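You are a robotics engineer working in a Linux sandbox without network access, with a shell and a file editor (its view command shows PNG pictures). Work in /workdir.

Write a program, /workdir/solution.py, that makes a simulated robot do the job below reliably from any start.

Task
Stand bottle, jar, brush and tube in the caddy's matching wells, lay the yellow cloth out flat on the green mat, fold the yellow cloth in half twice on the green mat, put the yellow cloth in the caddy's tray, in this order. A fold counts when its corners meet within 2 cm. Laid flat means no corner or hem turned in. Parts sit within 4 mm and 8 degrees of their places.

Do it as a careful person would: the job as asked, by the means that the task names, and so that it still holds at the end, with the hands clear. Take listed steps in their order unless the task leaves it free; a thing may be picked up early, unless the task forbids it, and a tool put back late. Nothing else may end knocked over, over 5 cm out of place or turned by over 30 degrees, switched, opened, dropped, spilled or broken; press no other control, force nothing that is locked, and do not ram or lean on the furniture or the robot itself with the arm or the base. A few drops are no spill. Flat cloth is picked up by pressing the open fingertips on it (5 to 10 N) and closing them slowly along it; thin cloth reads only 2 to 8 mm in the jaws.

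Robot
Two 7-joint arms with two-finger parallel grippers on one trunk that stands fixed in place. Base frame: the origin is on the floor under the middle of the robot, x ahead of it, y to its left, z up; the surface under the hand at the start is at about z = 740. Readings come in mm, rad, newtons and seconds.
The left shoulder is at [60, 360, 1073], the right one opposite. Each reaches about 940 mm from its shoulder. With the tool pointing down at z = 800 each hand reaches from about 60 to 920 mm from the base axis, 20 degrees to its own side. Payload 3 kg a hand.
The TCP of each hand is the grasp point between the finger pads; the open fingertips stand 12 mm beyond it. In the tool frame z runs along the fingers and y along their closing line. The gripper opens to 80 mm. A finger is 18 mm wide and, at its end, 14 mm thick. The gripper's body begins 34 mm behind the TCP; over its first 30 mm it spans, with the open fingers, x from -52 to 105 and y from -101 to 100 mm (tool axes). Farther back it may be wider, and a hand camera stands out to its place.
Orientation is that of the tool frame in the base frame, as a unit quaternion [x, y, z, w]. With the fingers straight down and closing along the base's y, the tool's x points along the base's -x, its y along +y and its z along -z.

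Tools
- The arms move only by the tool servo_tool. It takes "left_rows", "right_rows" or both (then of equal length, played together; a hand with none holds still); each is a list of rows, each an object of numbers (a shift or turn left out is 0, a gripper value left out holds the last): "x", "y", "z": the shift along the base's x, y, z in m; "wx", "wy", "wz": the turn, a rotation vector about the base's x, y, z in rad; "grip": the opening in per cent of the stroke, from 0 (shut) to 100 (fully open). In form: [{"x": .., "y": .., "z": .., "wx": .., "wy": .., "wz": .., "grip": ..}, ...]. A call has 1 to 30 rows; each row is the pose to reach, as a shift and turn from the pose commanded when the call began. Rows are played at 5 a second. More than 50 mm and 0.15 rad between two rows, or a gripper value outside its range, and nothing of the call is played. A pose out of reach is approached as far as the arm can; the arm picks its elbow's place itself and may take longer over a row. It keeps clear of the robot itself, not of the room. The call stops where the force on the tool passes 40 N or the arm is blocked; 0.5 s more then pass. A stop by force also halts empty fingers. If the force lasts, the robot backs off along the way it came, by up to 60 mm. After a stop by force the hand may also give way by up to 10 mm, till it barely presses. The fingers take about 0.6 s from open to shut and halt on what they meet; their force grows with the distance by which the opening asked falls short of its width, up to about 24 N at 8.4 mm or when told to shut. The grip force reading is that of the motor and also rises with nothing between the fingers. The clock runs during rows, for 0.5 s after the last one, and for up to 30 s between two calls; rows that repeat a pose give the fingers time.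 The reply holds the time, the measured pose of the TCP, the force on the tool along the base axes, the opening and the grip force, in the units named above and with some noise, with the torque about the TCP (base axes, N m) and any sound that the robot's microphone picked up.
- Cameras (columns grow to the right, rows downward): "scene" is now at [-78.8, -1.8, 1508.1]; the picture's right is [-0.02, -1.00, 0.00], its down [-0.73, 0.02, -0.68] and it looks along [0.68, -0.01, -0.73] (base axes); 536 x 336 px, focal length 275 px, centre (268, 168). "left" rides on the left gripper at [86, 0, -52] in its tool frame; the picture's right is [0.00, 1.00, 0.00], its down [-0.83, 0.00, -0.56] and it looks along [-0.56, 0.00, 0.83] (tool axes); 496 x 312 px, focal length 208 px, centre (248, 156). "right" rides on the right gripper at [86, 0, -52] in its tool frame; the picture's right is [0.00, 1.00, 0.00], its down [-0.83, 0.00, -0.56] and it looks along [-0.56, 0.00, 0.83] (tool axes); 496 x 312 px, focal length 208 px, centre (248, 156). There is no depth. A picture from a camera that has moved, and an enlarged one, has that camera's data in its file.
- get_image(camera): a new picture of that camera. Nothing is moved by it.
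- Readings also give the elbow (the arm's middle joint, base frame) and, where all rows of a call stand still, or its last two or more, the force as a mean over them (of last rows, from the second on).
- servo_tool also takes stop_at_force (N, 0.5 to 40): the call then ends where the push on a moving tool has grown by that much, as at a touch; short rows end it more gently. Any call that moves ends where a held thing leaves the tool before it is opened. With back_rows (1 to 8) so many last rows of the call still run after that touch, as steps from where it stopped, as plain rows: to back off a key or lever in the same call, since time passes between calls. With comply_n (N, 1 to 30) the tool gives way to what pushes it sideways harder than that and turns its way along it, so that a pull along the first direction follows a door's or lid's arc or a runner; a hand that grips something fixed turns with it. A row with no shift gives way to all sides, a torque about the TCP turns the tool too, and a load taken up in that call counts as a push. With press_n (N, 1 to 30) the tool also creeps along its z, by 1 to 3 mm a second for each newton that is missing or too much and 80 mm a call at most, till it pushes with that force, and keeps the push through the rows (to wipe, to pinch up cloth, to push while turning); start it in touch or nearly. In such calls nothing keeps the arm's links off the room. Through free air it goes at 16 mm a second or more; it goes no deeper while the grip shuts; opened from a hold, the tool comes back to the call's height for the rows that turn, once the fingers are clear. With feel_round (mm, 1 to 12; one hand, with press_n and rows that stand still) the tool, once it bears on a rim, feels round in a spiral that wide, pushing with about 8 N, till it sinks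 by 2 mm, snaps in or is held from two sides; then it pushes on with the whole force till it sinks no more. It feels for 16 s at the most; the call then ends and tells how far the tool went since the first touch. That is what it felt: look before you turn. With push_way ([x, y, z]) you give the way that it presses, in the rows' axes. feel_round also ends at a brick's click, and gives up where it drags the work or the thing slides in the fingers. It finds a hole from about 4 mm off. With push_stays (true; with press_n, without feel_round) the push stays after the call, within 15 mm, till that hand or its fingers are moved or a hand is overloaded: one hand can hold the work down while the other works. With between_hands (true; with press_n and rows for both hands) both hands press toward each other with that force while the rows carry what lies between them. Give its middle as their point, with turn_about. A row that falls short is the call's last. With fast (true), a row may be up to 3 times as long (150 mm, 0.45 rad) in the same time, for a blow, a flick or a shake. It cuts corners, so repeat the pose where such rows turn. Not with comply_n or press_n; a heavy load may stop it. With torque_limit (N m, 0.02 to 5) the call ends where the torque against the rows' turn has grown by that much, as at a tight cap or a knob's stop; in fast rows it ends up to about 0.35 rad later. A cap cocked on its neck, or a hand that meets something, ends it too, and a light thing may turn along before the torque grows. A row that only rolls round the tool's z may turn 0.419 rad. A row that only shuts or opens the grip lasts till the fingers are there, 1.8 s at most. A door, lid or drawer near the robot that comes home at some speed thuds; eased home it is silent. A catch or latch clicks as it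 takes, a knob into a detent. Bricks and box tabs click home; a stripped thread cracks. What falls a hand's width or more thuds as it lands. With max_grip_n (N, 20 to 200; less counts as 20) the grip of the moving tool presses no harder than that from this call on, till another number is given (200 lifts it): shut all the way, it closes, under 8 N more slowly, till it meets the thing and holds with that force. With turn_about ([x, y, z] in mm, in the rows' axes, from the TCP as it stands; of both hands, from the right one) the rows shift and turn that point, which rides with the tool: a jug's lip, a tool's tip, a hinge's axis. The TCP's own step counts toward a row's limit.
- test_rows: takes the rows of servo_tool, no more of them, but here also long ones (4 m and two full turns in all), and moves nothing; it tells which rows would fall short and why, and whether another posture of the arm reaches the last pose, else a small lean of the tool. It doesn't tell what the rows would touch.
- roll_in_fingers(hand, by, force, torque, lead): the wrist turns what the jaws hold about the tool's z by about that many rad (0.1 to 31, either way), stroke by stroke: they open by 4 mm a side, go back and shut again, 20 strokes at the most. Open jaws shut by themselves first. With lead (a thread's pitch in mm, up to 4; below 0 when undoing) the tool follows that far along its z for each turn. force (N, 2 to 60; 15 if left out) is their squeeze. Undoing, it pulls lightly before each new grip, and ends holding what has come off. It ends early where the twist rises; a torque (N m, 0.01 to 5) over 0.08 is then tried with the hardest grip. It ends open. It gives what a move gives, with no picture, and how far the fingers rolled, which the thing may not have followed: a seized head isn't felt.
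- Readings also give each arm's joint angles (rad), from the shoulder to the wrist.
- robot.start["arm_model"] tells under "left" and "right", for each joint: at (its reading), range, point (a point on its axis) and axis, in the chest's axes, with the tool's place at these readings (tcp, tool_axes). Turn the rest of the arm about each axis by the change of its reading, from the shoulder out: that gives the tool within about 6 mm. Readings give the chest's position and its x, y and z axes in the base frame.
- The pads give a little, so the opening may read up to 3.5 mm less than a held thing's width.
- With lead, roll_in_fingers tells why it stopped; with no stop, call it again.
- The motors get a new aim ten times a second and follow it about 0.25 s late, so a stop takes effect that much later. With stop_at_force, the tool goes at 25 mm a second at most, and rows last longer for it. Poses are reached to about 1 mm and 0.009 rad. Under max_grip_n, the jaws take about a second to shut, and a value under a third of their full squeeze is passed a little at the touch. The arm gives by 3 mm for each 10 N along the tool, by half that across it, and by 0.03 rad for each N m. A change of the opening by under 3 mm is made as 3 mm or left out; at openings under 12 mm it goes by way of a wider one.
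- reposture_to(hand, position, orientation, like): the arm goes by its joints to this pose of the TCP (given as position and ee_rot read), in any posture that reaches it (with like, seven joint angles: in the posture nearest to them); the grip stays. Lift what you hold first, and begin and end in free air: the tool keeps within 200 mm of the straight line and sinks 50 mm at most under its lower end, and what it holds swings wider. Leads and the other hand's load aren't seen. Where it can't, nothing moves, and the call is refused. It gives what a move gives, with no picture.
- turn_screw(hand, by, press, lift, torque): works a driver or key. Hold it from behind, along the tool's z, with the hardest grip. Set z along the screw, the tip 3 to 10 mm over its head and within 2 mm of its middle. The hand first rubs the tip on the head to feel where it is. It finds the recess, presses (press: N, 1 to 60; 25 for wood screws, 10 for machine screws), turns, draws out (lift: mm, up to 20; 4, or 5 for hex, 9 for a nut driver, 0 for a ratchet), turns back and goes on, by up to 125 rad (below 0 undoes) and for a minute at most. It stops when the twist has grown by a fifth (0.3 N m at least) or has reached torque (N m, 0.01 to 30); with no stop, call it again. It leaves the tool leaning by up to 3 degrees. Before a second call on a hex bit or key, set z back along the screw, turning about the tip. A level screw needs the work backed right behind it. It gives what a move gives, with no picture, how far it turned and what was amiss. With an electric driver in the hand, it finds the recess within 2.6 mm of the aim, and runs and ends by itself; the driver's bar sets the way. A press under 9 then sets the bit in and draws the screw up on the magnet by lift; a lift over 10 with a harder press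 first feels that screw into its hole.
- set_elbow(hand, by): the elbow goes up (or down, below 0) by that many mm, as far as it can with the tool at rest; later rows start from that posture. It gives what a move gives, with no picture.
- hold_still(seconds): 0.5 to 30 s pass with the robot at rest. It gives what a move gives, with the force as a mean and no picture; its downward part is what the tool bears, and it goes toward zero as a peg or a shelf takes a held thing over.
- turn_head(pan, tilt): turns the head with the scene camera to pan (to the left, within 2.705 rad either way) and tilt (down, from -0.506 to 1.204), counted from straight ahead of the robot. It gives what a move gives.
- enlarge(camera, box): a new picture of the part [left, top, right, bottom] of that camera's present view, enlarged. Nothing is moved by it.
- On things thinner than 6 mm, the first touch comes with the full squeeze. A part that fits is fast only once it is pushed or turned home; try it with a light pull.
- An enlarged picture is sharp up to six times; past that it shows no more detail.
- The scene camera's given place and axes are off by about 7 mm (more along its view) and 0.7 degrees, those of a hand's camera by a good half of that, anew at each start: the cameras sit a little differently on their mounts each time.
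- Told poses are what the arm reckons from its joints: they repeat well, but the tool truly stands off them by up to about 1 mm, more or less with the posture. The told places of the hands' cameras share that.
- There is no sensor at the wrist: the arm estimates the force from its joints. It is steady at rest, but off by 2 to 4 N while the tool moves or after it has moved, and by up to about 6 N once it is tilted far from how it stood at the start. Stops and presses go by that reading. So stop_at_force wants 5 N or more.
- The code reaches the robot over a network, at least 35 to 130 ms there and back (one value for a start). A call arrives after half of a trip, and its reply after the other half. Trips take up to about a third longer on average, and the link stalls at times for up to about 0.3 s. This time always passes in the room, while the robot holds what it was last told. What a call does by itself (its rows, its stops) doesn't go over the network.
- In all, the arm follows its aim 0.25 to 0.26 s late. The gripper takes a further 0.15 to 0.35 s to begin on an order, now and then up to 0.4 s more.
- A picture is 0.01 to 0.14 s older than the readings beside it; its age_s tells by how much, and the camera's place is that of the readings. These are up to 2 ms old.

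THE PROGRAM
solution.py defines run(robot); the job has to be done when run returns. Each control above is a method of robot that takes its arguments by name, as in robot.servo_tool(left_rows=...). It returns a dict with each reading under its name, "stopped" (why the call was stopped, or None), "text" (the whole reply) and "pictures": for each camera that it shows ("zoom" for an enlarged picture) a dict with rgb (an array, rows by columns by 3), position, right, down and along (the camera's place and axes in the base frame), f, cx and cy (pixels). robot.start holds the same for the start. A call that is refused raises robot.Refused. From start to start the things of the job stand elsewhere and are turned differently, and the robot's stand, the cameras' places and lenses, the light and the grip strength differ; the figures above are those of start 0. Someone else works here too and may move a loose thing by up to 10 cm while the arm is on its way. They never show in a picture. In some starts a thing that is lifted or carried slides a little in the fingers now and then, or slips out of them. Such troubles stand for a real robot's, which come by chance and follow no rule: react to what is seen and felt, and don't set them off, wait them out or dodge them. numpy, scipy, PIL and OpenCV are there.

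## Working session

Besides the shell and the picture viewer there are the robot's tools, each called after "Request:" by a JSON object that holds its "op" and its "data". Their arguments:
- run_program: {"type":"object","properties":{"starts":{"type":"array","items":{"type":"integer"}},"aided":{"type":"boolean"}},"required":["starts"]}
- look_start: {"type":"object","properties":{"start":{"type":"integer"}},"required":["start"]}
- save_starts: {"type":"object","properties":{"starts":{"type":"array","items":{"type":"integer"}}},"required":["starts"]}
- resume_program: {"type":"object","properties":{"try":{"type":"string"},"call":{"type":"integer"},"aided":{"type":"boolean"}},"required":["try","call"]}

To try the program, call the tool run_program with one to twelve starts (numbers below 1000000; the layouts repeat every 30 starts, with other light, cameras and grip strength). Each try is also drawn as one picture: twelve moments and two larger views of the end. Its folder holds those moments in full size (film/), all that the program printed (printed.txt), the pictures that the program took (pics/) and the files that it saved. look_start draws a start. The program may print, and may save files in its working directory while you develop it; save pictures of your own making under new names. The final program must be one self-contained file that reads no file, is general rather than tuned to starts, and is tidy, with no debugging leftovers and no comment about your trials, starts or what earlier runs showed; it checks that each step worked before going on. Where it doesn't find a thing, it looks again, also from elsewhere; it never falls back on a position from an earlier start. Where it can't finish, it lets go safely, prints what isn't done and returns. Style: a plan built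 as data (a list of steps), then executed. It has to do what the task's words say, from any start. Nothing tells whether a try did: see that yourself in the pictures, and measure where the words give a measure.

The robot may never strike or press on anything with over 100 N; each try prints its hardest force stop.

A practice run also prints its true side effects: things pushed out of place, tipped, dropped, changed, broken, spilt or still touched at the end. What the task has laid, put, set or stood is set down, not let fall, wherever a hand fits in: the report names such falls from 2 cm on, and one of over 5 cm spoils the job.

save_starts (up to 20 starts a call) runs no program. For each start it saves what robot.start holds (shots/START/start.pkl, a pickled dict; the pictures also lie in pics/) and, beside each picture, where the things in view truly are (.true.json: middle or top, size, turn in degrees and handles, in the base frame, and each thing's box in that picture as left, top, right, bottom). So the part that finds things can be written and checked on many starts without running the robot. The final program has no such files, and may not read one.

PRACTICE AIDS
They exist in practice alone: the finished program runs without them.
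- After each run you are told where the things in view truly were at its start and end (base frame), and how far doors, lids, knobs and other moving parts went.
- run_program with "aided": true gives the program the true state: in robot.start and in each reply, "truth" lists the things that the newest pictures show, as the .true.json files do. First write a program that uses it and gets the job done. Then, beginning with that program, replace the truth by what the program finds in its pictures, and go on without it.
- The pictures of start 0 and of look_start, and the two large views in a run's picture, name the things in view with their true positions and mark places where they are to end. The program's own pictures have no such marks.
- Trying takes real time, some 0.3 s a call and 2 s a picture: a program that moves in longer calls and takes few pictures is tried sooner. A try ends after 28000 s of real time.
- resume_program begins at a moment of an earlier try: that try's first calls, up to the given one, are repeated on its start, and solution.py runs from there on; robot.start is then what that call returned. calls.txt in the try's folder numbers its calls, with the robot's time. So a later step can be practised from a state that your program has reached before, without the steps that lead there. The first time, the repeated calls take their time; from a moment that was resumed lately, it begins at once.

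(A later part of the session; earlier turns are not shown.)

```bash
cd /workdir && cat src/30_items.py
```

```text
# ---------------------------------------------------------------- the workplace

OVER_ALL = 130.0


def hand_points(p, opening):
    """Points on the gripper's body, camera and fingers in a pose."""
    bar = [(x, y) for x in (-32, 0, 32) for y in np.linspace(-101, 101, 15)]
    stalk = [(x, y) for x in np.linspace(-52, 105, 13) for y in (-22, 0, 22)]
    body = [(x, y, z) for x, y in bar + stalk for z in (-34, -49, -64, -85)]
    fingers = [(x, side * (opening / 2 + y), z) for x in (-9, -3, 3, 9) for side in (-1, 1)
               for y, z in (*((y, FINGERTIP) for y in np.linspace(0, 14, 5)), (17, -10), (24, -30))]
    return p[:3] + rotation(p).apply(body), p[:3] + rotation(p).apply(fingers)


def clearance(points, bodies):
    return min((body.distance(points) for body in bodies), default=np.inf)


def arm_balls(hand, p):
    """Balls, as middles and radii, that fill the gripper, the wrist and the forearm's end in a pose."""
    wrist = p[:3] - np.outer([110, 160, 210, 260], rotation(p).apply(UP))
    forearm = wrist[2] - np.outer([88, 170], towards(bearing(hand, p))) + np.outer([0, 40], UP)
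    gripper = np.vstack(hand_points(p, STROKE))
    return np.vstack([wrist, forearm, gripper]), np.r_[[58] * 4, [85] * 2, [4] * len(gripper)]


def gap_between(poses):
    (lefts, left_radii), (rights, right_radii) = (arm_balls(hand, poses[hand]) for hand in HANDS)
    return (np.linalg.norm(lefts[:, None] - rights, axis=2) - left_radii[:, None] - right_radii).min()


def parting(p, other):
    """The shift that gives a hand room from the other one, where that is close."""
    return np.clip(240 - apart(p, other), 0, 60) * unit(level(p[:3] - other[:3], 0))


class Bench:
    """The robot at its table, with what it has last seen there."""

    def __init__(self, robot):
        self.arms = Arms(robot)
        self.cameras = Cameras(self.arms)
        self.mat = self.mat_half = self.caddy = None
        self.bodies = {}

    def park(self, *hands):
        """Takes the open hands aside; one by one where they cannot go together."""
        for group in (hands, *zip(hands), *zip(hands)):
            with suppress(Setback):
                self._withdraw([hand for hand in group if not self._is_parked(hand)])
        if not all(map(self._is_parked, hands)):
            raise Setback("an arm cannot be taken aside")
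        for hand in hands:
            self.arms.unwind(hand)

    def _is_parked(self, hand):
        return np.linalg.norm(self.arms.position(hand) - PARKING[hand]) < 20

    def _withdraw(self, hands):
        paths = {}
        for hand in hands:
            start = self.arms.pose(hand)
            parted = shifted(start, parting(start, self.arms.position(OTHER[hand])) + max(TABLE + 70 - start[2], 0) * UP)
            raised = shifted(parted, max(TABLE + 150 - parted[2], 0) * UP)
            paths[hand] = [reaching(hand, parted), reaching(hand, raised), pose(PARKING[hand], 0.0)]
        if paths:
            self.arms.move(paths, opening=dict.fromkeys(paths, STROKE))

    def travel(self, targets, openings=None):
        """Takes empty hands to their poses, over all that stands on the table."""
        paths = {}
        for hand, target in targets.items():
            start, end = self.arms.pose(hand), target.copy()
            if apart(start, end) > 60 or abs(start[5] - end[5]) > 0.5:
                end = shifted(end, parting(end, targets[OTHER[hand]])) if OTHER[hand] in targets else end
                start[2], end[2] = max(start[2], TABLE + OVER_ALL), max(end[2], TABLE + OVER_ALL)
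            else:
                start[2] = max(start[2], min(end[2], TABLE + 60))
            paths[hand] = [start, end, target]
        self.arms.move(paths, opening=openings or dict.fromkeys(targets, STROKE), dwell=1)

    def from_rims(self, points):
        """How far each point is from the tray's walls and the row of wells, as seen from above."""
        outside = (np.abs(self.caddy.local(points) - CADDY_MIDDLE) - CADDY_HALF).max(-1)
        return np.maximum(outside, TRAY_HALF - 3 - np.abs(self.caddy.local(points)).max(-1))

    def ground(self, points):
        """The height of the caddy's floor or of the table under each point."""
        return np.where((np.abs(self.caddy.local(points) - CADDY_MIDDLE) < CADDY_HALF).all(-1), FLOOR, 0.0)

    def others(self, item=None):
        return [body for body in self.bodies.values() if body.item is not item]

    def room(self, points, item=None):
        """How far the points keep from the caddy's rims and from the items but one."""
        over_rims = np.maximum(self.from_rims(points), points[..., 2] - TABLE - RIM)
        return min(clearance(points, self.others(item)), over_rims.min())

    def look_round(self):
        """Finds the mat and the caddy, first from the head and then from the hands."""
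        self.park(*HANDS)
        for pan in (None, -0.4, 0.4, 0.0):
            if pan is not None:
                self.arms.robot.turn_head(pan=pan, tilt=0.8)
            scene = self.cameras.look("scene")
            try:
                self.mat, self.mat_half = find_mat(scene)
                break
            except Setback:
                continue
        else:
            raise Setback("the green mat is not in sight")
        self._calibrate(RIGHT, self.mat.at(-50, -150, 360), self.mat.angle + np.pi / 2)
        self.survey_mat()
        self.park(RIGHT)
        near = spot_caddy(scene, self.mat.origin)
        self._calibrate(LEFT, level(near, TABLE + 270) - 50 * self.mat.u, self.mat.angle)
        self.caddy = find_caddy(self.cameras.look(LEFT), near)

    def _calibrate(self, hand, point, yaw):
        for turn in (0.0, 0.6, -0.6, 1.2):
            self.travel({hand: pose(point, yaw + turn)})
            try:
                return self.cameras.calibrate(hand)
            except Setback:
                continue
        raise Setback(f"the {hand} camera does not show the finger pads clearly")

    def survey_mat(self):
        self.travel({RIGHT: pose(self.mat.at(-50, -150, 360), self.mat.angle + np.pi / 2)})
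        self.mat, self.mat_half = find_mat(self.cameras.look(RIGHT))
        log("mat", self.mat.origin, np.degrees(self.mat.angle), self.mat_half)  #D

    def views_of(self, place, height):
        """Pictures of a place from three sides."""
        yaws, views = bearing(LEFT, place) + np.array([1.1, -0.3, -1.7]), []
        for yaw in yaws if self.arms.yaw[LEFT] > yaws[1] else yaws[::-1]:
            self.travel({LEFT: reaching(LEFT, pose(level(place, TABLE + height) - (0.5 * height - 60) * towards(yaw), yaw))})
            self.arms.unwind(LEFT)
            views.append(self.cameras.look(LEFT))
        return views

    def survey_caddy(self):
        """Finds the caddy and the items anew; looks around the caddy for an item that is missing."""
        self.bodies = {}
        for number, place in enumerate(((0, 45), (0, 280), (240, 120), (-100, 200))):
            views = self.views_of(self.caddy.at(*place), 240)
            if number == 0:
                self.caddy = find_caddy(views[1], self.caddy.origin)
            found = [Finder(item, views).anywhere(self.caddy.at(*place), 300) for item in ITEMS if item not in self.bodies]
            self.bodies.update({body.item: body for body in found if body})
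            if all(found):
                return
        raise Setback(f"the {next(item for item in ITEMS if item not in self.bodies).name} is not in sight")


# ---------------------------------------------------------------- standing the items in their wells

OVER_RIMS = RIM + 12.0


class Stowing:
    """Moves the items into their wells, with the left hand. What has fallen over is first stood up on the table."""

    def __init__(self, bench):
        self.bench, self.arms, self.cameras = bench, bench.arms, bench.cameras

    def is_stowed(self, item):
        body = self.bench.bodies.get(item)
        return body is not None and body.stands and apart(body.foot, self.bench.caddy.at(*item.well)) < 12

    def check(self, last):
        self.bench.survey_caddy()
        for item in ITEMS[:ITEMS.index(last) + 1]:
            if not self.is_stowed(item):
                raise Setback(f"the {item.name} does not stand in its well")

    def stand(self, item):
        """Does what brings the item nearer to its well, from how all items stand or lie."""
        if len(self.bench.bodies) < len(ITEMS):
            self.bench.survey_caddy()
        fallen = [body for body in self.bench.others() if not body.stands]
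        try:
            if fallen:
                self._raise(max(fallen, key=lambda body: body.middle[2]).item)
            elif not self.is_stowed(item):
                self._stow(item)
        except Exception:
            if self.arms.holds(LEFT):
                self._lower(shifted(self.arms.pose(LEFT), (14 - self.arms.height(LEFT)) * UP))
            raise
        finally:
            self._release()

    def _stow(self, item):
        bench, foot = self.bench, self.bench.bodies[item].foot
        attitude = self._attitude(item, foot)
        bench.travel({LEFT: pose(bench.caddy.at(*item.well, OVER_ALL), attitude[-1])})
        well = find_well(self.cameras.look(LEFT), item, bench.caddy, bench.others())
        bench.travel({LEFT: pose(level(foot, TABLE + OVER_ALL), attitude[-1])})
        body = Finder(item, [self.cameras.look(LEFT)]).standing(level(foot, TABLE + bench.ground(foot)))
        if body is None or apart(body.foot, foot) > 9:
            raise Setback(f"the {item.name} is no longer where it stood")
        start, end = (np.r_[place + item.grip_height * UP, attitude] for place in (body.foot, well))
        self._pick(item, start)
        self._carry(body, start, end)
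        self._lower(shifted(end, -2 * UP))
        log(" down", item.name, self.arms.position(LEFT) - end[:3], self.arms.force(LEFT))  #D
        if self.arms.position(LEFT)[2] > end[2] + 0.7 * (RIM - FLOOR):
            self._carry(Body(item, level(well, TABLE + RIM), UP), self.arms.pose(LEFT), start)
            raise Setback(f"the {item.name} met the rim of its well")

    def _attitude(self, item, foot):
        """The turn and lean of the hand that keep it clear of the other items, at both ends of the way."""
        caddy, ranked = self.bench.caddy, []
        places = [place + item.grip_height * UP for place in (foot, caddy.at(*item.well, FLOOR))]
        for yaw in set(yaw_choices(LEFT, places[0], caddy.angle, np.pi / 12)) & set(yaw_choices(LEFT, places[1], caddy.angle, np.pi / 12)):
            for lean in (0.0, 0.26, -0.26, 0.45, -0.45):
                grips = [pose(place, yaw, lean, yaw) for place in places]
                if all(within_reach(LEFT, p) for p in grips):
                    room = min(self._room(p, Body(item, p[:3] - item.grip_height * UP, UP)) for p in grips)
                    ranked.append((room > 2, min(room, 10) - 4 * abs(lean) - 0.7 * abs(yaw - caddy.angle), grips[0][3:]))
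        fits, _, attitude = max(ranked, key=lambda entry: entry[:2], default=(False, 0, None))
        log("attitude", item.name, fits, _, attitude)  #D
        if not fits:
            raise Setback(f"there is no room to grip the {item.name}")
        return attitude

    def _room(self, p, body):
        """How far the open hand in this pose about the body keeps from all that it must not touch."""
        gripper, fingers = hand_points(p, self._opening(body.item))
        points = np.vstack([gripper, fingers])
        over_ground = points[:, 2] - TABLE - self.bench.ground(points)
        return min(self.bench.room(points, body.item), body.distance(gripper) + 4,
                   over_ground[:len(gripper)].min(), 3 * over_ground.min())

    def _raise(self, item):
        """Stands a fallen item on the free table; lays it there, or rolls it clear, where the hand lacks room for that."""
        near = self.bench.bodies[item].middle
        body = Finder(item, self.bench.views_of(near, 170)).anywhere(near, 120)
        if body is None:
            raise Setback(f"the {item.name} is no longer where it lay")
        if body.stands:
            return
        spots = [self.bench.caddy.at(u, v) for v in (290, 340) for u in (0, 70, -50)]
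        spot = max(spots, key=lambda spot: min(clearance(spot, self.bench.others(item)), 115))
        choices = list(self._handlings(body, spot))
        if not choices:
            return self._roll_clear(body)
        _, start, end = max(choices, key=lambda choice: choice[0])
        log("ACT raise", item.name, _, start, end, round(np.degrees(body.carried(start, end).tilt)))  #D
        self.bench.travel({LEFT: np.r_[level(start, TABLE + OVER_ALL), start[3:]]})
        self._pick(item, start)
        self._carry(body, start, end)
        above = level(end, max(TABLE + 75, self.arms.position(LEFT)[2]))
        turned_round = pose(above, end[5], start[3:5] @ towards(start[5])[:2], end[5])
        self.arms.move({LEFT: [np.r_[above, start[3:]], turned_round, np.r_[above, end[3:]], shifted(end, 12 * UP)]}, step=20)
        self._lower(shifted(end, -7 * UP))

    def _handlings(self, body, spot):
        """Ranked pairs of poses: one that grips the body across its axis, and one that stands or lays it on the spot."""
        item, course = body.item, heading(body.axis)
        is_upright = body.tilt < 0.1
        yaws = yaw_choices(LEFT, body.middle, course, np.pi / 6 if is_upright else np.pi)
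        heights = (item.grip_height,) if is_upright else item.side_grips
        for yaw, lean, height, short in product(yaws, np.arange(-0.6, 0.61, 0.1), heights, (0, 4, 7)):
            start = pose(body.at(height), yaw, lean, yaw)
            start[:3] -= short * rotation(start).apply(UP)
            room = self._room(start, body) if within_reach(LEFT, start) else 0
            if room < 2.5:
                continue
            tilt = body.tilt * np.cos(yaw - course)
            for kept, merit in (*((np.clip(tilt, -share * item.sway, share * item.sway), 12 - 3 * share) for share in (0, 0.5, 1)),
                                (np.copysign(np.pi / 2, tilt), 0)):
                end_lean = lean + tilt - kept
                end_yaw = bearing(LEFT, spot) + (1.45 if merit else 0.4 - np.pi * (tilt > 0))
                end = pose(spot, end_yaw, end_lean, end_yaw)
                end[2] -= body.carried(start, end).bottom
                end_room = self._room(end, body.carried(start, end)) if abs(end_lean) < 1.35 and within_reach(LEFT, end) else 0
                if end_room > 4:
                    yield merit + min(room, 7) + min(end_room, 12) / 2 - short / 2 - 2 * abs(lean), start, end

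    def _roll_clear(self, body):
        """Rolls a lying item under the shut fingertips, away from what it lies against."""
        ranked = []
        for sign, turn, height in product((1, -1), (0, 0.5, 1, 1.5), body.item.side_grips[:2]):
            way = sign * towards(heading(body.axis) + np.pi / 2)
            top = body.at(height) + (body.item.radius + FINGERTIP) * UP - 6 * way
            for yaw in yaw_choices(LEFT, top, heading(body.axis) + turn * np.pi):
                start = pose(top, yaw)
                hand = np.vstack([part for t in (0, 20, 40) for part in hand_points(shifted(start, t * way), 0)])
                if within_reach(LEFT, start) and self.bench.room(hand, body.item) > 1.5:
                    ahead = np.linspace(body.foot, body.at(body.item.height), 6) + (body.item.radius + 12) * way
                    ranked.append((self.bench.room(ahead * [1, 1, 0] + (TABLE + 10) * UP, body.item) - 3 * (turn % 1), start, way))
        if not ranked:
            raise Setback(f"there is no room to grip the {body.item.name}")
        _, start, way = max(ranked, key=lambda entry: entry[0])
        log("ACT roll", body.item.name, _, start, way)  #D
        self.bench.travel({LEFT: np.r_[level(start, TABLE + OVER_ALL), start[3:]]}, {LEFT: 0})
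        self.arms.move({LEFT: shifted(start, 12 * UP)}, step=20)
        self._lower(shifted(start, -5 * UP))
        self.arms.shift([LEFT], 38 * way, step=4, press_n=6, may_stop=True)

    @staticmethod
    def _opening(item):
        return 2 * item.radius + 15

    def _pick(self, item, grip):
        self.arms.move({LEFT: [np.r_[level(grip, TABLE + OVER_ALL), grip[3:]], np.r_[level(grip, TABLE + 115), grip[3:]]]},
                       opening={LEFT: self._opening(item)}, dwell=2)
        self.arms.move({LEFT: grip}, step=5, stop_at_force=8, may_stop=True)
        if np.linalg.norm(self.arms.position(LEFT) - grip[:3]) > 5:
            raise Setback(f"the hand met something on its way to the {item.name}")
        self.arms.jaws({LEFT: [0, 0]})
        log(" grip", self.arms.width(LEFT), self.arms.squeeze(LEFT))  #D
        if not -6 < self.arms.width(LEFT) - 2 * item.radius < 3:
            raise Setback(f"the jaws did not close on the {item.name}")

    def _carry(self, body, start, end):
        """Takes the held body till the hand is over the end, as low and as straight as the rims and the items allow."""
        load = np.vstack([body.outline, *hand_points(start, 2 * body.item.radius)])
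        vias = [level(self.bench.caddy.at(u, v), start[2]) for u in range(-90, 91, 30) for v in range(-75, 256, 30)]
        vias = sorted(vias, key=lambda via: apart(start, via) + apart(via, end))[:40]
        for least, via in product((FLOOR + 6, OVER_RIMS, 65, 105), [(start[:3] + end[:3]) / 2, *vias]):
            track = np.r_[np.linspace(start[:3], via, 15), np.linspace(via, end[:3], 15)[1:]]
            shifts = (track - start[:3]) * [1, 1, 0]
            needs = np.maximum(least, OVER_RIMS * (self.bench.from_rims(body.outline + shifts[:, None]).min(1) < 12))
            heights = (needs - np.linalg.norm(shifts - shifts[:, None], axis=2)).max(1)
            shifts[:, 2] = np.maximum(heights - body.bottom, 6)
            if clearance(load + shifts[:, None], self.bench.others(body.item)) > 7:
                break
        log(" way", least, self.bench.caddy.local(via), shifts[::4, 2])  #D
        self.arms.move({LEFT: [shifted(start, shift) for shift in shifts]}, step=20, gently=True, dwell=1)

    def _lower(self, p):
        self.arms.move({LEFT: p}, step=4, stop_at_force=6, may_stop=True)

    def _release(self):
        """Opens the hand, if it holds something, and lifts it clear."""
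        if self.arms.holds(LEFT):
            self.arms.jaws({LEFT: np.minimum(self.arms.width(LEFT) + np.array([5, 10, 15, 15]), STROKE)})
        if self.arms.height(LEFT) < OVER_ALL - 10:
            self.arms.shift([LEFT], (OVER_ALL - self.arms.height(LEFT)) * UP, step=25)
```

```bash
cd /workdir && cat src/40_shape.py src/50_hold.py
```

```text
# ---------------------------------------------------------------- the cloth's outline

SIDE = 292.0
HEM_INSET = 4.0
SIDEWAYS = {LEFT: -1.0, RIGHT: 1.0}


def across(direction):
    return np.cross(UP, direction)


@dataclass
class Pinch:
    """Where the jaws close on the cloth, the way out of it from there, and how the hand stands for that."""
    point: np.ndarray
    outward: np.ndarray
    opening: float
    yaw: float
    lean: float = 0.0

    def pose(self, height, point=None):
        return pose(level(self.point if point is None else point, TABLE + height), self.yaw, self.lean, self.yaw)


@dataclass(frozen=True)
class Grasp:
    """How both hands take the corners of an edge. The slant turns their pleats from along the edge out of it."""
    slant: float
    inset: tuple        # from the side and from the edge
    opening: float
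    leans: tuple        # of the left and the right hand, apart

    def pinch(self, hand, edge, corner, deeper=0.0):
        """The edge is a frame with u from the left corner to the right one. The hand's camera stands outside."""
        sideways = SIDEWAYS[hand] * edge.u
        inset = np.add(self.inset, [deeper * np.tan(self.slant), deeper])
        outward = np.sin(self.slant) * sideways - np.cos(self.slant) * edge.v
        yaw = heading(np.sin(self.slant) * edge.v - np.cos(self.slant) * sideways)
        point = corner - inset[0] * sideways + inset[1] * edge.v
        return Pinch(point, outward, self.opening + deeper, yaw, self.leans[HANDS.index(hand)])


class Silhouette:
    """The yellow cloth as one picture shows it, redrawn on the table."""

    def __init__(self, view, near, half=520, cell=1.0, height=2.0):
        self.grid, self.height = Grid(Frame(near, 0.0), half, cell), height
        points = self.grid.points(height)
        red, blue = view.tones[..., 1], view.tones[..., 2]
        yellow = view.sample(np.where(red < 0.55, red - blue, 0) * (1 - view.hidden), points) > 0.6
        self.mask = ndimage.binary_fill_holes(largest_patch(ndimage.binary_opening(yellow, np.ones((3, 3)))))
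        self.area = self.mask.sum() * cell ** 2
        if self.area < 400:
            raise Setback("the cloth is not in sight")
        contours, _ = cv2.findContours(self.mask.astype(np.uint8), cv2.RETR_EXTERNAL, cv2.CHAIN_APPROX_NONE)
        cells = max(contours, key=len)[:, 0]
        self.outline = self.grid.place(cells, height)
        self.is_border = ndimage.binary_erosion(view.shows(points), iterations=4)[cells[:, 1], cells[:, 0]]
        self.inside = points[self.mask]
        self.middle = self.inside.mean(0)

    def covers(self, points):
        cells = (self.grid.frame.local(points) - self.grid.steps[0]) / self.grid.cell
        return ndimage.map_coordinates(self.mask, [cells[..., 1], cells[..., 0]], order=0)

    def tip(self, direction):
        """The point of the outline that lies farthest that way."""
        index = np.argmax(self.outline @ direction)
        if not self.is_border[index]:
            raise Setback("the end of the cloth is out of sight")
        return self.outline[index]

    def corner(self, outward, sideways):
        """Where the two edges that face these ways meet, from their last centimetres."""
        tip = self.tip(outward + sideways)
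        along, aside = (self.outline - tip) @ outward, (self.outline - tip) @ sideways
        front = along[(aside < -6) & (aside > -36) & (along > -25) & self.is_border]
        side = aside[(along < -6) & (along > -36) & (aside > -25) & self.is_border]
        if min(len(front), len(side)) < 5:
            raise Setback("a corner of the cloth is out of shape")
        return tip + np.percentile(front, 60) * outward + np.percentile(side, 60) * sideways

    def sharpness(self, points):
        """How much of the ground around each point is bare: a half on an edge, three quarters on a corner."""
        disc = np.vstack([circle(np.zeros(3), radius) for radius in (8, 16, 24, 32)])
        return 1 - self.covers(points[:, None] + disc).mean(1)

    def hem_pinches(self, opening=42.0, offset=66.0):
        """Pinches on the outline at some way from its tips; first those by sharp tips near the right arm."""
        sharpness = ndimage.gaussian_filter1d(self.sharpness(self.outline), 2, mode="wrap")
        peaks = sharpness == ndimage.maximum_filter1d(sharpness, int(60 / self.grid.cell), mode="wrap")
        ranked = []
        for index in np.flatnonzero(peaks):
            for way in (1, -1):
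                onward = np.roll(self.outline, -index, 0)[::way]
                stretch = onward[:1 + np.argmax(np.linalg.norm(onward - self.outline[index], axis=1) > offset)]
                ring = circle(stretch[-1], 22)
                if len(stretch) > 20 and 0.2 < self.covers(ring).mean() < 0.8:
                    outward = unit(stretch[-1] - ring[self.covers(ring)].mean(0))
                    bend = np.abs((stretch - stretch[0]) @ across(unit(stretch[-1] - stretch[0]))).max()
                    pinch = Pinch(stretch[-1] - HEM_INSET * outward, outward, opening, heading(outward) % np.pi - np.pi / 2)
                    ranked.append((sharpness[index] - bend / 150 - apart(pinch.point, SHOULDER[RIGHT]) / 1500, pinch))
        return [pinch for _, pinch in sorted(ranked, key=lambda entry: -entry[0])]

    def inner_pinches(self, opening=42.0):
        """Pinches well within the outline, in all directions; first those near the right arm."""
        depth = ndimage.distance_transform_edt(self.mask)[self.mask] * self.grid.cell
        points = self.inside[depth > min(25, depth.max() - 5)]
        points = points[np.argsort(np.linalg.norm(points - SHOULDER[RIGHT], axis=1))[::len(points) // 6 + 1]]
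        return [Pinch(point, across(towards(yaw)), opening, yaw)
                for point in points for yaw in bearing(RIGHT, point) + np.array([0.0, 0.8, -0.8, 1.6])]

    def corner_pinch(self, tip, opening, overlap):
        """A pinch astride the tip, as near to it as each finger finds so much cloth to stand on."""
        outward = unit(tip - self.inside[np.linalg.norm(self.inside - tip, axis=1) < 55].mean(0))
        sideways = np.arange(-45.0, 46.0)
        for depth in np.arange(20, opening / 2 + overlap + 16):
            chord = sideways[self.covers(tip - depth * outward + sideways[:, None] * across(outward))]
            if len(chord) >= opening + 2 * overlap:
                break
        middle = np.clip(chord.mean(), -8, 8) if len(chord) else 0.0
        return Pinch(tip - depth * outward + middle * across(outward), outward, opening, heading(-outward))

    def quadrilateral(self):
        """The corners, counterclockwise, in which four straight lines along the outline meet."""
        outline = self.outline[:, :2]
        corners = cv2.boxPoints(cv2.minAreaRect(outline.astype(np.float32))).astype(float)
        corners = corners[np.argsort([heading(corner - self.middle[:2]) for corner in corners])]
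        for reach in (30, 10):
            lines = []
            for a, b in zip(corners, np.roll(corners, -1, 0)):
                along, off = turned(outline - a, -heading(b - a)).T
                near = outline[(np.abs(along / apart(a, b) - 0.5) < 0.36) & (np.abs(off) < reach)]
                if len(near) < 20:
                    raise Setback("the cloth has no four straight edges")
                dx, dy, x, y = cv2.fitLine(near.astype(np.float32), cv2.DIST_HUBER, 0, 0.01, 0.01).ravel()
                lines.append(np.cross([x, y, 1], [x + dx, y + dy, 1]))
            meetings = np.cross(np.roll(lines, 1, 0), lines)
            corners = meetings[:, :2] / meetings[:, 2:]
        return np.c_[corners, np.full(4, TABLE + self.height)]

    def strays(self, corners):
        """How far the outline strays from the quadrilateral."""
        polygon = corners[:, :2].astype(np.float32)
        return max(abs(cv2.pointPolygonTest(polygon, (float(x), float(y)), True)) for x, y, _ in self.outline[::3])

    def gaps(self, corners):
        """How far the outline stays from each corner."""
        return np.linalg.norm(self.outline - corners[:, None], axis=2).min(1)


# ---------------------------------------------------------------- holding the cloth

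AHEAD, LEFTWARD = towards(0.0), towards(np.pi / 2)
PRESS = 10.0
SINGLE_PLEAT = 2.8
ASTRIDE = Grasp(np.pi / 4, (21.5, 21.5), 40.0, (0.12, 0.12))
CURTAIN = replace(ASTRIDE, slant=0.58)
LONG_CREASE = Grasp(0.0, (16.0, 0.0), 50.0, (0.0, 0.0))
SHORT_CREASE = Grasp(0.0, (19.0, 0.0), 60.0, (0.1, 0.32))


def edge_between(corners):
    return Frame(corners[LEFT], heading(corners[RIGHT] - corners[LEFT]))


def abreast(frame, span, profile):
    """Ways for both hands, on either side of the frame's origin, through (v, height) pairs."""
    return {hand: [frame.at(SIDEWAYS[hand] * span / 2, v, height) for v, height in profile] for hand in HANDS}


def arc(start, end, height):
    """Stations from one frame to another."""
    turn = wrapped(end.angle - start.angle)
    return [(Frame(start.origin + t * (end.origin - start.origin), start.angle + t * turn), height)
            for t in np.linspace(0, 1, 7)]


class Holding:
    """Pinches the cloth up from the table, carries it and lets it go."""

    def __init__(self, bench):
        self.bench, self.arms, self.cameras = bench, bench.arms, bench.cameras
        self.held = {}

    def look(self, hand, near, half, cell=1.0):
        view = self.cameras.look(hand)
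        true_cloth(self.bench.mat, sys._getframe(1).f_code.co_name.strip("<>"))  #D
        return Silhouette(view, near, half, cell)

    def fitted(self, hand, pinch, beside=None):
        """The pinch, turned and leant as little as it takes to reach it and to keep clear of all; or None."""
        changes = [(askew, lean) for askew in (0.0, 0.25, -0.25, 0.5, -0.5)
                   for lean in (pinch.lean, 0.0, 0.12, -0.12, 0.24, -0.24, 0.33, -0.36, -0.5)]
        for askew, lean in sorted(changes, key=lambda change: 1.5 * abs(change[0]) + abs(change[1] - pinch.lean)):
            for yaw in yaw_choices(hand, pinch.point, pinch.yaw + askew):
                choice = replace(pinch, yaw=yaw, lean=lean)
                if within_reach(hand, choice.pose(14), 4) and self.bench.room(np.vstack(hand_points(choice.pose(14), pinch.opening))) > 8 and (
                        beside is None or min(gap_between({hand: choice.pose(h), OTHER[hand]: beside}) for h in (14, 62)) > 10):
                    return choice
        return None

    def pinch(self, pinches):
        """Presses the open fingertips on the cloth and closes them along it. Gives the hands that caught nothing."""
        openings = {hand: p.opening for hand, p in pinches.items()}
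        self.arms.move({hand: p.pose(42) for hand, p in pinches.items()}, step=20, opening=openings)
        self.arms.move({hand: p.pose(22) for hand, p in pinches.items()}, step=5, stop_at_force=15, may_stop=True)
        self.arms.jaws({hand: [opening] * 6 for hand, opening in openings.items()}, press_n=PRESS)
        zs = [self.arms.height(hand) for hand in pinches]  #D
        self.arms.jaws({hand: [0, 0] for hand in pinches}, press_n=PRESS, max_grip_n=20)
        self.arms.shift(pinches, 10 * UP, step=5, may_stop=True)
        self.arms.jaws({hand: [0, 0] for hand in pinches}, max_grip_n=200)
        self.cameras.look("scene"); true_cloth(self.bench.mat, "pinched")  #D
        for z, (hand, p) in zip(zs, pinches.items()): log(" pinch", hand, self.arms.readings["time"], self.bench.mat.local(p.point), p.opening, "lean", p.lean, "z", z, "w", self.arms.width(hand), self.arms.squeeze(hand), "OK" if self.arms.holds(hand) else "MISS")  #D
        self.held.update({hand: p for hand, p in pinches.items() if self.arms.holds(hand)})
        return [hand for hand in pinches if hand not in self.held]

    def take_tip(self, hand, near, direction):
        """Pinches astride the tip that points that way, further in after each miss."""
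        pinch = Pinch(near, direction, STROKE, heading(-direction))
        for attempt in range(3):
            for height, half in ((150, 200), (70, 90))[min(attempt, 1):]:
                self.bench.travel({hand: reaching(hand, pinch.pose(height))})
                cloth = self.look(hand, pinch.point, half)
                pinch = cloth.corner_pinch(cloth.tip(direction), 40 + 6 * attempt, 10 + 3 * attempt)
                log(" tip", self.bench.mat.local(pinch.point), round(np.degrees(heading(pinch.outward))), round(apart(pinch.point, self.arms.position(OTHER[hand]))))  #D
                pinch = self.fitted(hand, pinch, beside=self.arms.pose(OTHER[hand]))
                if pinch is None:
                    raise Setback("a tip of the cloth lies out of reach")
            if not self.pinch({hand: pinch}):
                return
        raise Setback("a tip of the cloth could not be pinched up")

    def fitted_together(self, pinches):
        pinches = dict(pinches)
        for hand in pinches:
            beside = pinches[OTHER[hand]].pose(14) if OTHER[hand] in pinches else self.arms.pose(OTHER[hand])
            pinches[hand] = self.fitted(hand, pinches[hand], beside)
            if pinches[hand] is None:
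                raise Setback("the cloth lies out of reach")
        return pinches

    def take(self, pinches, height, aim):
        """Hovers over the pinches, aims each of them anew from its picture and pinches; again after a miss."""
        for attempt in range(4):
            hovering = {hand: reaching(hand, p.pose(height)) for hand, p in self.fitted_together(pinches).items()}
            self.bench.travel(hovering, dict.fromkeys(pinches, 60))
            aimed = {hand: aim(hand, p, attempt) for hand, p in pinches.items()}
            if any(apart(aimed[hand].point, pinches[hand].point) > 35 for hand in aimed):
                raise Setback("the cloth is no longer where it lay")
            pinches = {hand: aimed[hand] for hand in self.pinch(self.fitted_together(aimed))}
            if not pinches:
                return
        raise Setback("the cloth could not be pinched up")

    def take_edge(self, corners):
        """Pinches astride both corners of an edge."""
        edge = edge_between(corners)

        def aim(hand, pinch, attempt):
            corner = self.look(hand, pinch.point + 30 * pinch.outward, 70, 0.5).corner(-edge.v, SIDEWAYS[hand] * edge.u)
            return ASTRIDE.pinch(hand, edge, corner, 3 * attempt)

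        self.take({hand: ASTRIDE.pinch(hand, edge, corner) for hand, corner in corners.items()}, 62, aim)

    def holding_pose(self, hand, point):
        return reaching(hand, self.held[hand].pose(point[2] - TABLE, point))

    def carry(self, ways, step=40.0):
        """Leads the holding hands through points."""
        self.arms.move({hand: [self.holding_pose(hand, point) for point in way] for hand, way in ways.items()},
                       step=step, gently=True)
        self.check_hold()

    def check_hold(self):
        if not all(self.arms.holds(hand) for hand in self.held):
            raise Setback("the cloth slipped out of the fingers")

    def lead(self, stations, span, step=35.0, grasp=CURTAIN):
        """Leads the edge that both hands hold through stations: each a frame at the edge's middle and a height."""
        paths = {hand: [] for hand in HANDS}
        for edge, height in stations:
            for hand, (point,) in abreast(edge, span, [(0, height)]).items():
                held, aim = self.held[hand], grasp.pinch(hand, edge, point)
                held.yaw, held.lean, held.outward = held.yaw + wrapped(aim.yaw - held.yaw), aim.lean, aim.outward
                paths[hand].append(self.holding_pose(hand, point))
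        self.arms.move(paths, step=step, gently=True)
        self.check_hold()

    def held_edge(self):
        """The frame at the middle between the hands."""
        ends = {hand: self.arms.position(hand) for hand in HANDS}
        return Frame((ends[LEFT] + ends[RIGHT]) / 2, edge_between(ends).angle)

    def swing_round(self, frame):
        """Lifts the edge that both hands hold and swings it round till it lies along the frame's u."""
        edge = self.held_edge()
        self.lead(arc(Frame(edge.at(0, 50), edge.angle), frame, 300), np.clip(self.arms.span(), 185, 220))

    def stretch(self, most):
        """Draws the right hand away from the left till the cloth is taut, and gives their distance."""
        away = unit(level(self.arms.position(RIGHT) - self.arms.position(LEFT), 0))
        farthest = reaching(RIGHT, shifted(self.arms.pose(RIGHT), (most - self.arms.span()) * away))
        self.arms.move({RIGHT: farthest}, step=5, stop_at_force=6, may_stop=True)
        log(" stretch", self.arms.readings["time"], self.arms.span())  #D
        self.check_hold()
        return self.arms.span()

    def flick(self, ways):
        """Goes through the points row by row, quickly and without turning the hands, so that the cloth swings."""
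        samples = {}
        for hand, way in ways.items():
            farthest = max(way, key=lambda point: apart(point, SHOULDER[hand]))
            samples[hand] = [np.r_[point, self.holding_pose(hand, farthest)[3:]] for point in way]
        self.arms.move({hand: poses[0] for hand, poses in samples.items()}, step=25, gently=True)
        self.arms.rest(2.0)
        self.cameras.look("scene"); true_cloth(self.bench.mat, "preflick"); swing_test(self, samples)  #D
        self.arms.follow(samples, fast=True)
        self.check_hold()

    def unpinch(self, press=6.0):
        """Sets the fingertips down and spreads the pleats out flat again, outwards, as the jaws open."""
        self.arms.jaws({hand: [0] * 6 for hand in self.held}, press_n=press)
        self.cameras.look("scene"); true_cloth(self.bench.mat, "landed")  #D
        rows = {hand: [dict(zip("xyz", map(float, (width - 4) / 2000 * p.outward)), grip=float(100 * width / STROKE))
                       for width in np.linspace(13, p.opening + 4, 8)] for hand, p in self.held.items()}
        self.arms.play(rows, press_n=press)
        self.arms.shift(self.held, 45 * UP, step=15)
        self.held = {}

    def wipe_off(self, direction):
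        """Opens the jaws and goes on, so that the rear finger lays the pleat over."""
        for way, rise, opening in ((6, 0, 16), (12, 2, 40), (24, 8, 40)):
            ends = {hand: self.arms.position(hand) + way * direction + rise * UP for hand in self.held}
            self.arms.move({hand: self.holding_pose(hand, end) for hand, end in ends.items()},
                           step=8, opening=dict.fromkeys(ends, opening))
        self.arms.shift(self.held, 45 * UP, step=15)
        self.held = {}

    def release(self, *hands):
        self.arms.jaws(dict.fromkeys(hands, 60))
        self.held = {hand: pinch for hand, pinch in self.held.items() if hand not in hands}

    def let_go(self):
        """Puts down on the mat what the hands still hold, and takes them aside."""
        self.held = {hand: pinch for hand, pinch in self.held.items() if self.arms.holds(hand)}
        self.bench.park(*(hand for hand in HANDS if hand not in self.held))
        if self.held:
            with suppress(Setback):
                if max(map(self.arms.height, self.held)) > 120:
                    self._bring_over_mat()
            with suppress(Setback):
                self.arms.shift(self.held, (min(map(self.arms.height, self.held)) - 30) * -UP, step=5, stop_at_force=10)
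            self.release(*self.held)
            self.bench.park(*HANDS)

    def _bring_over_mat(self):
        lane = Frame(self.bench.mat.at(-150, 0), self.bench.mat.angle)
        if len(self.held) == 1:
            (hand,) = self.held
            self.carry({hand: [level(self.arms.position(hand), TABLE + 380), lane.at(0, 40, 380), lane.at(0, -60, 100)]})
        else:
            self.swing_round(Frame(lane.at(0, 80), lane.angle))
            self.carry(abreast(lane, self.arms.span(), [(-100, 60)]))
```

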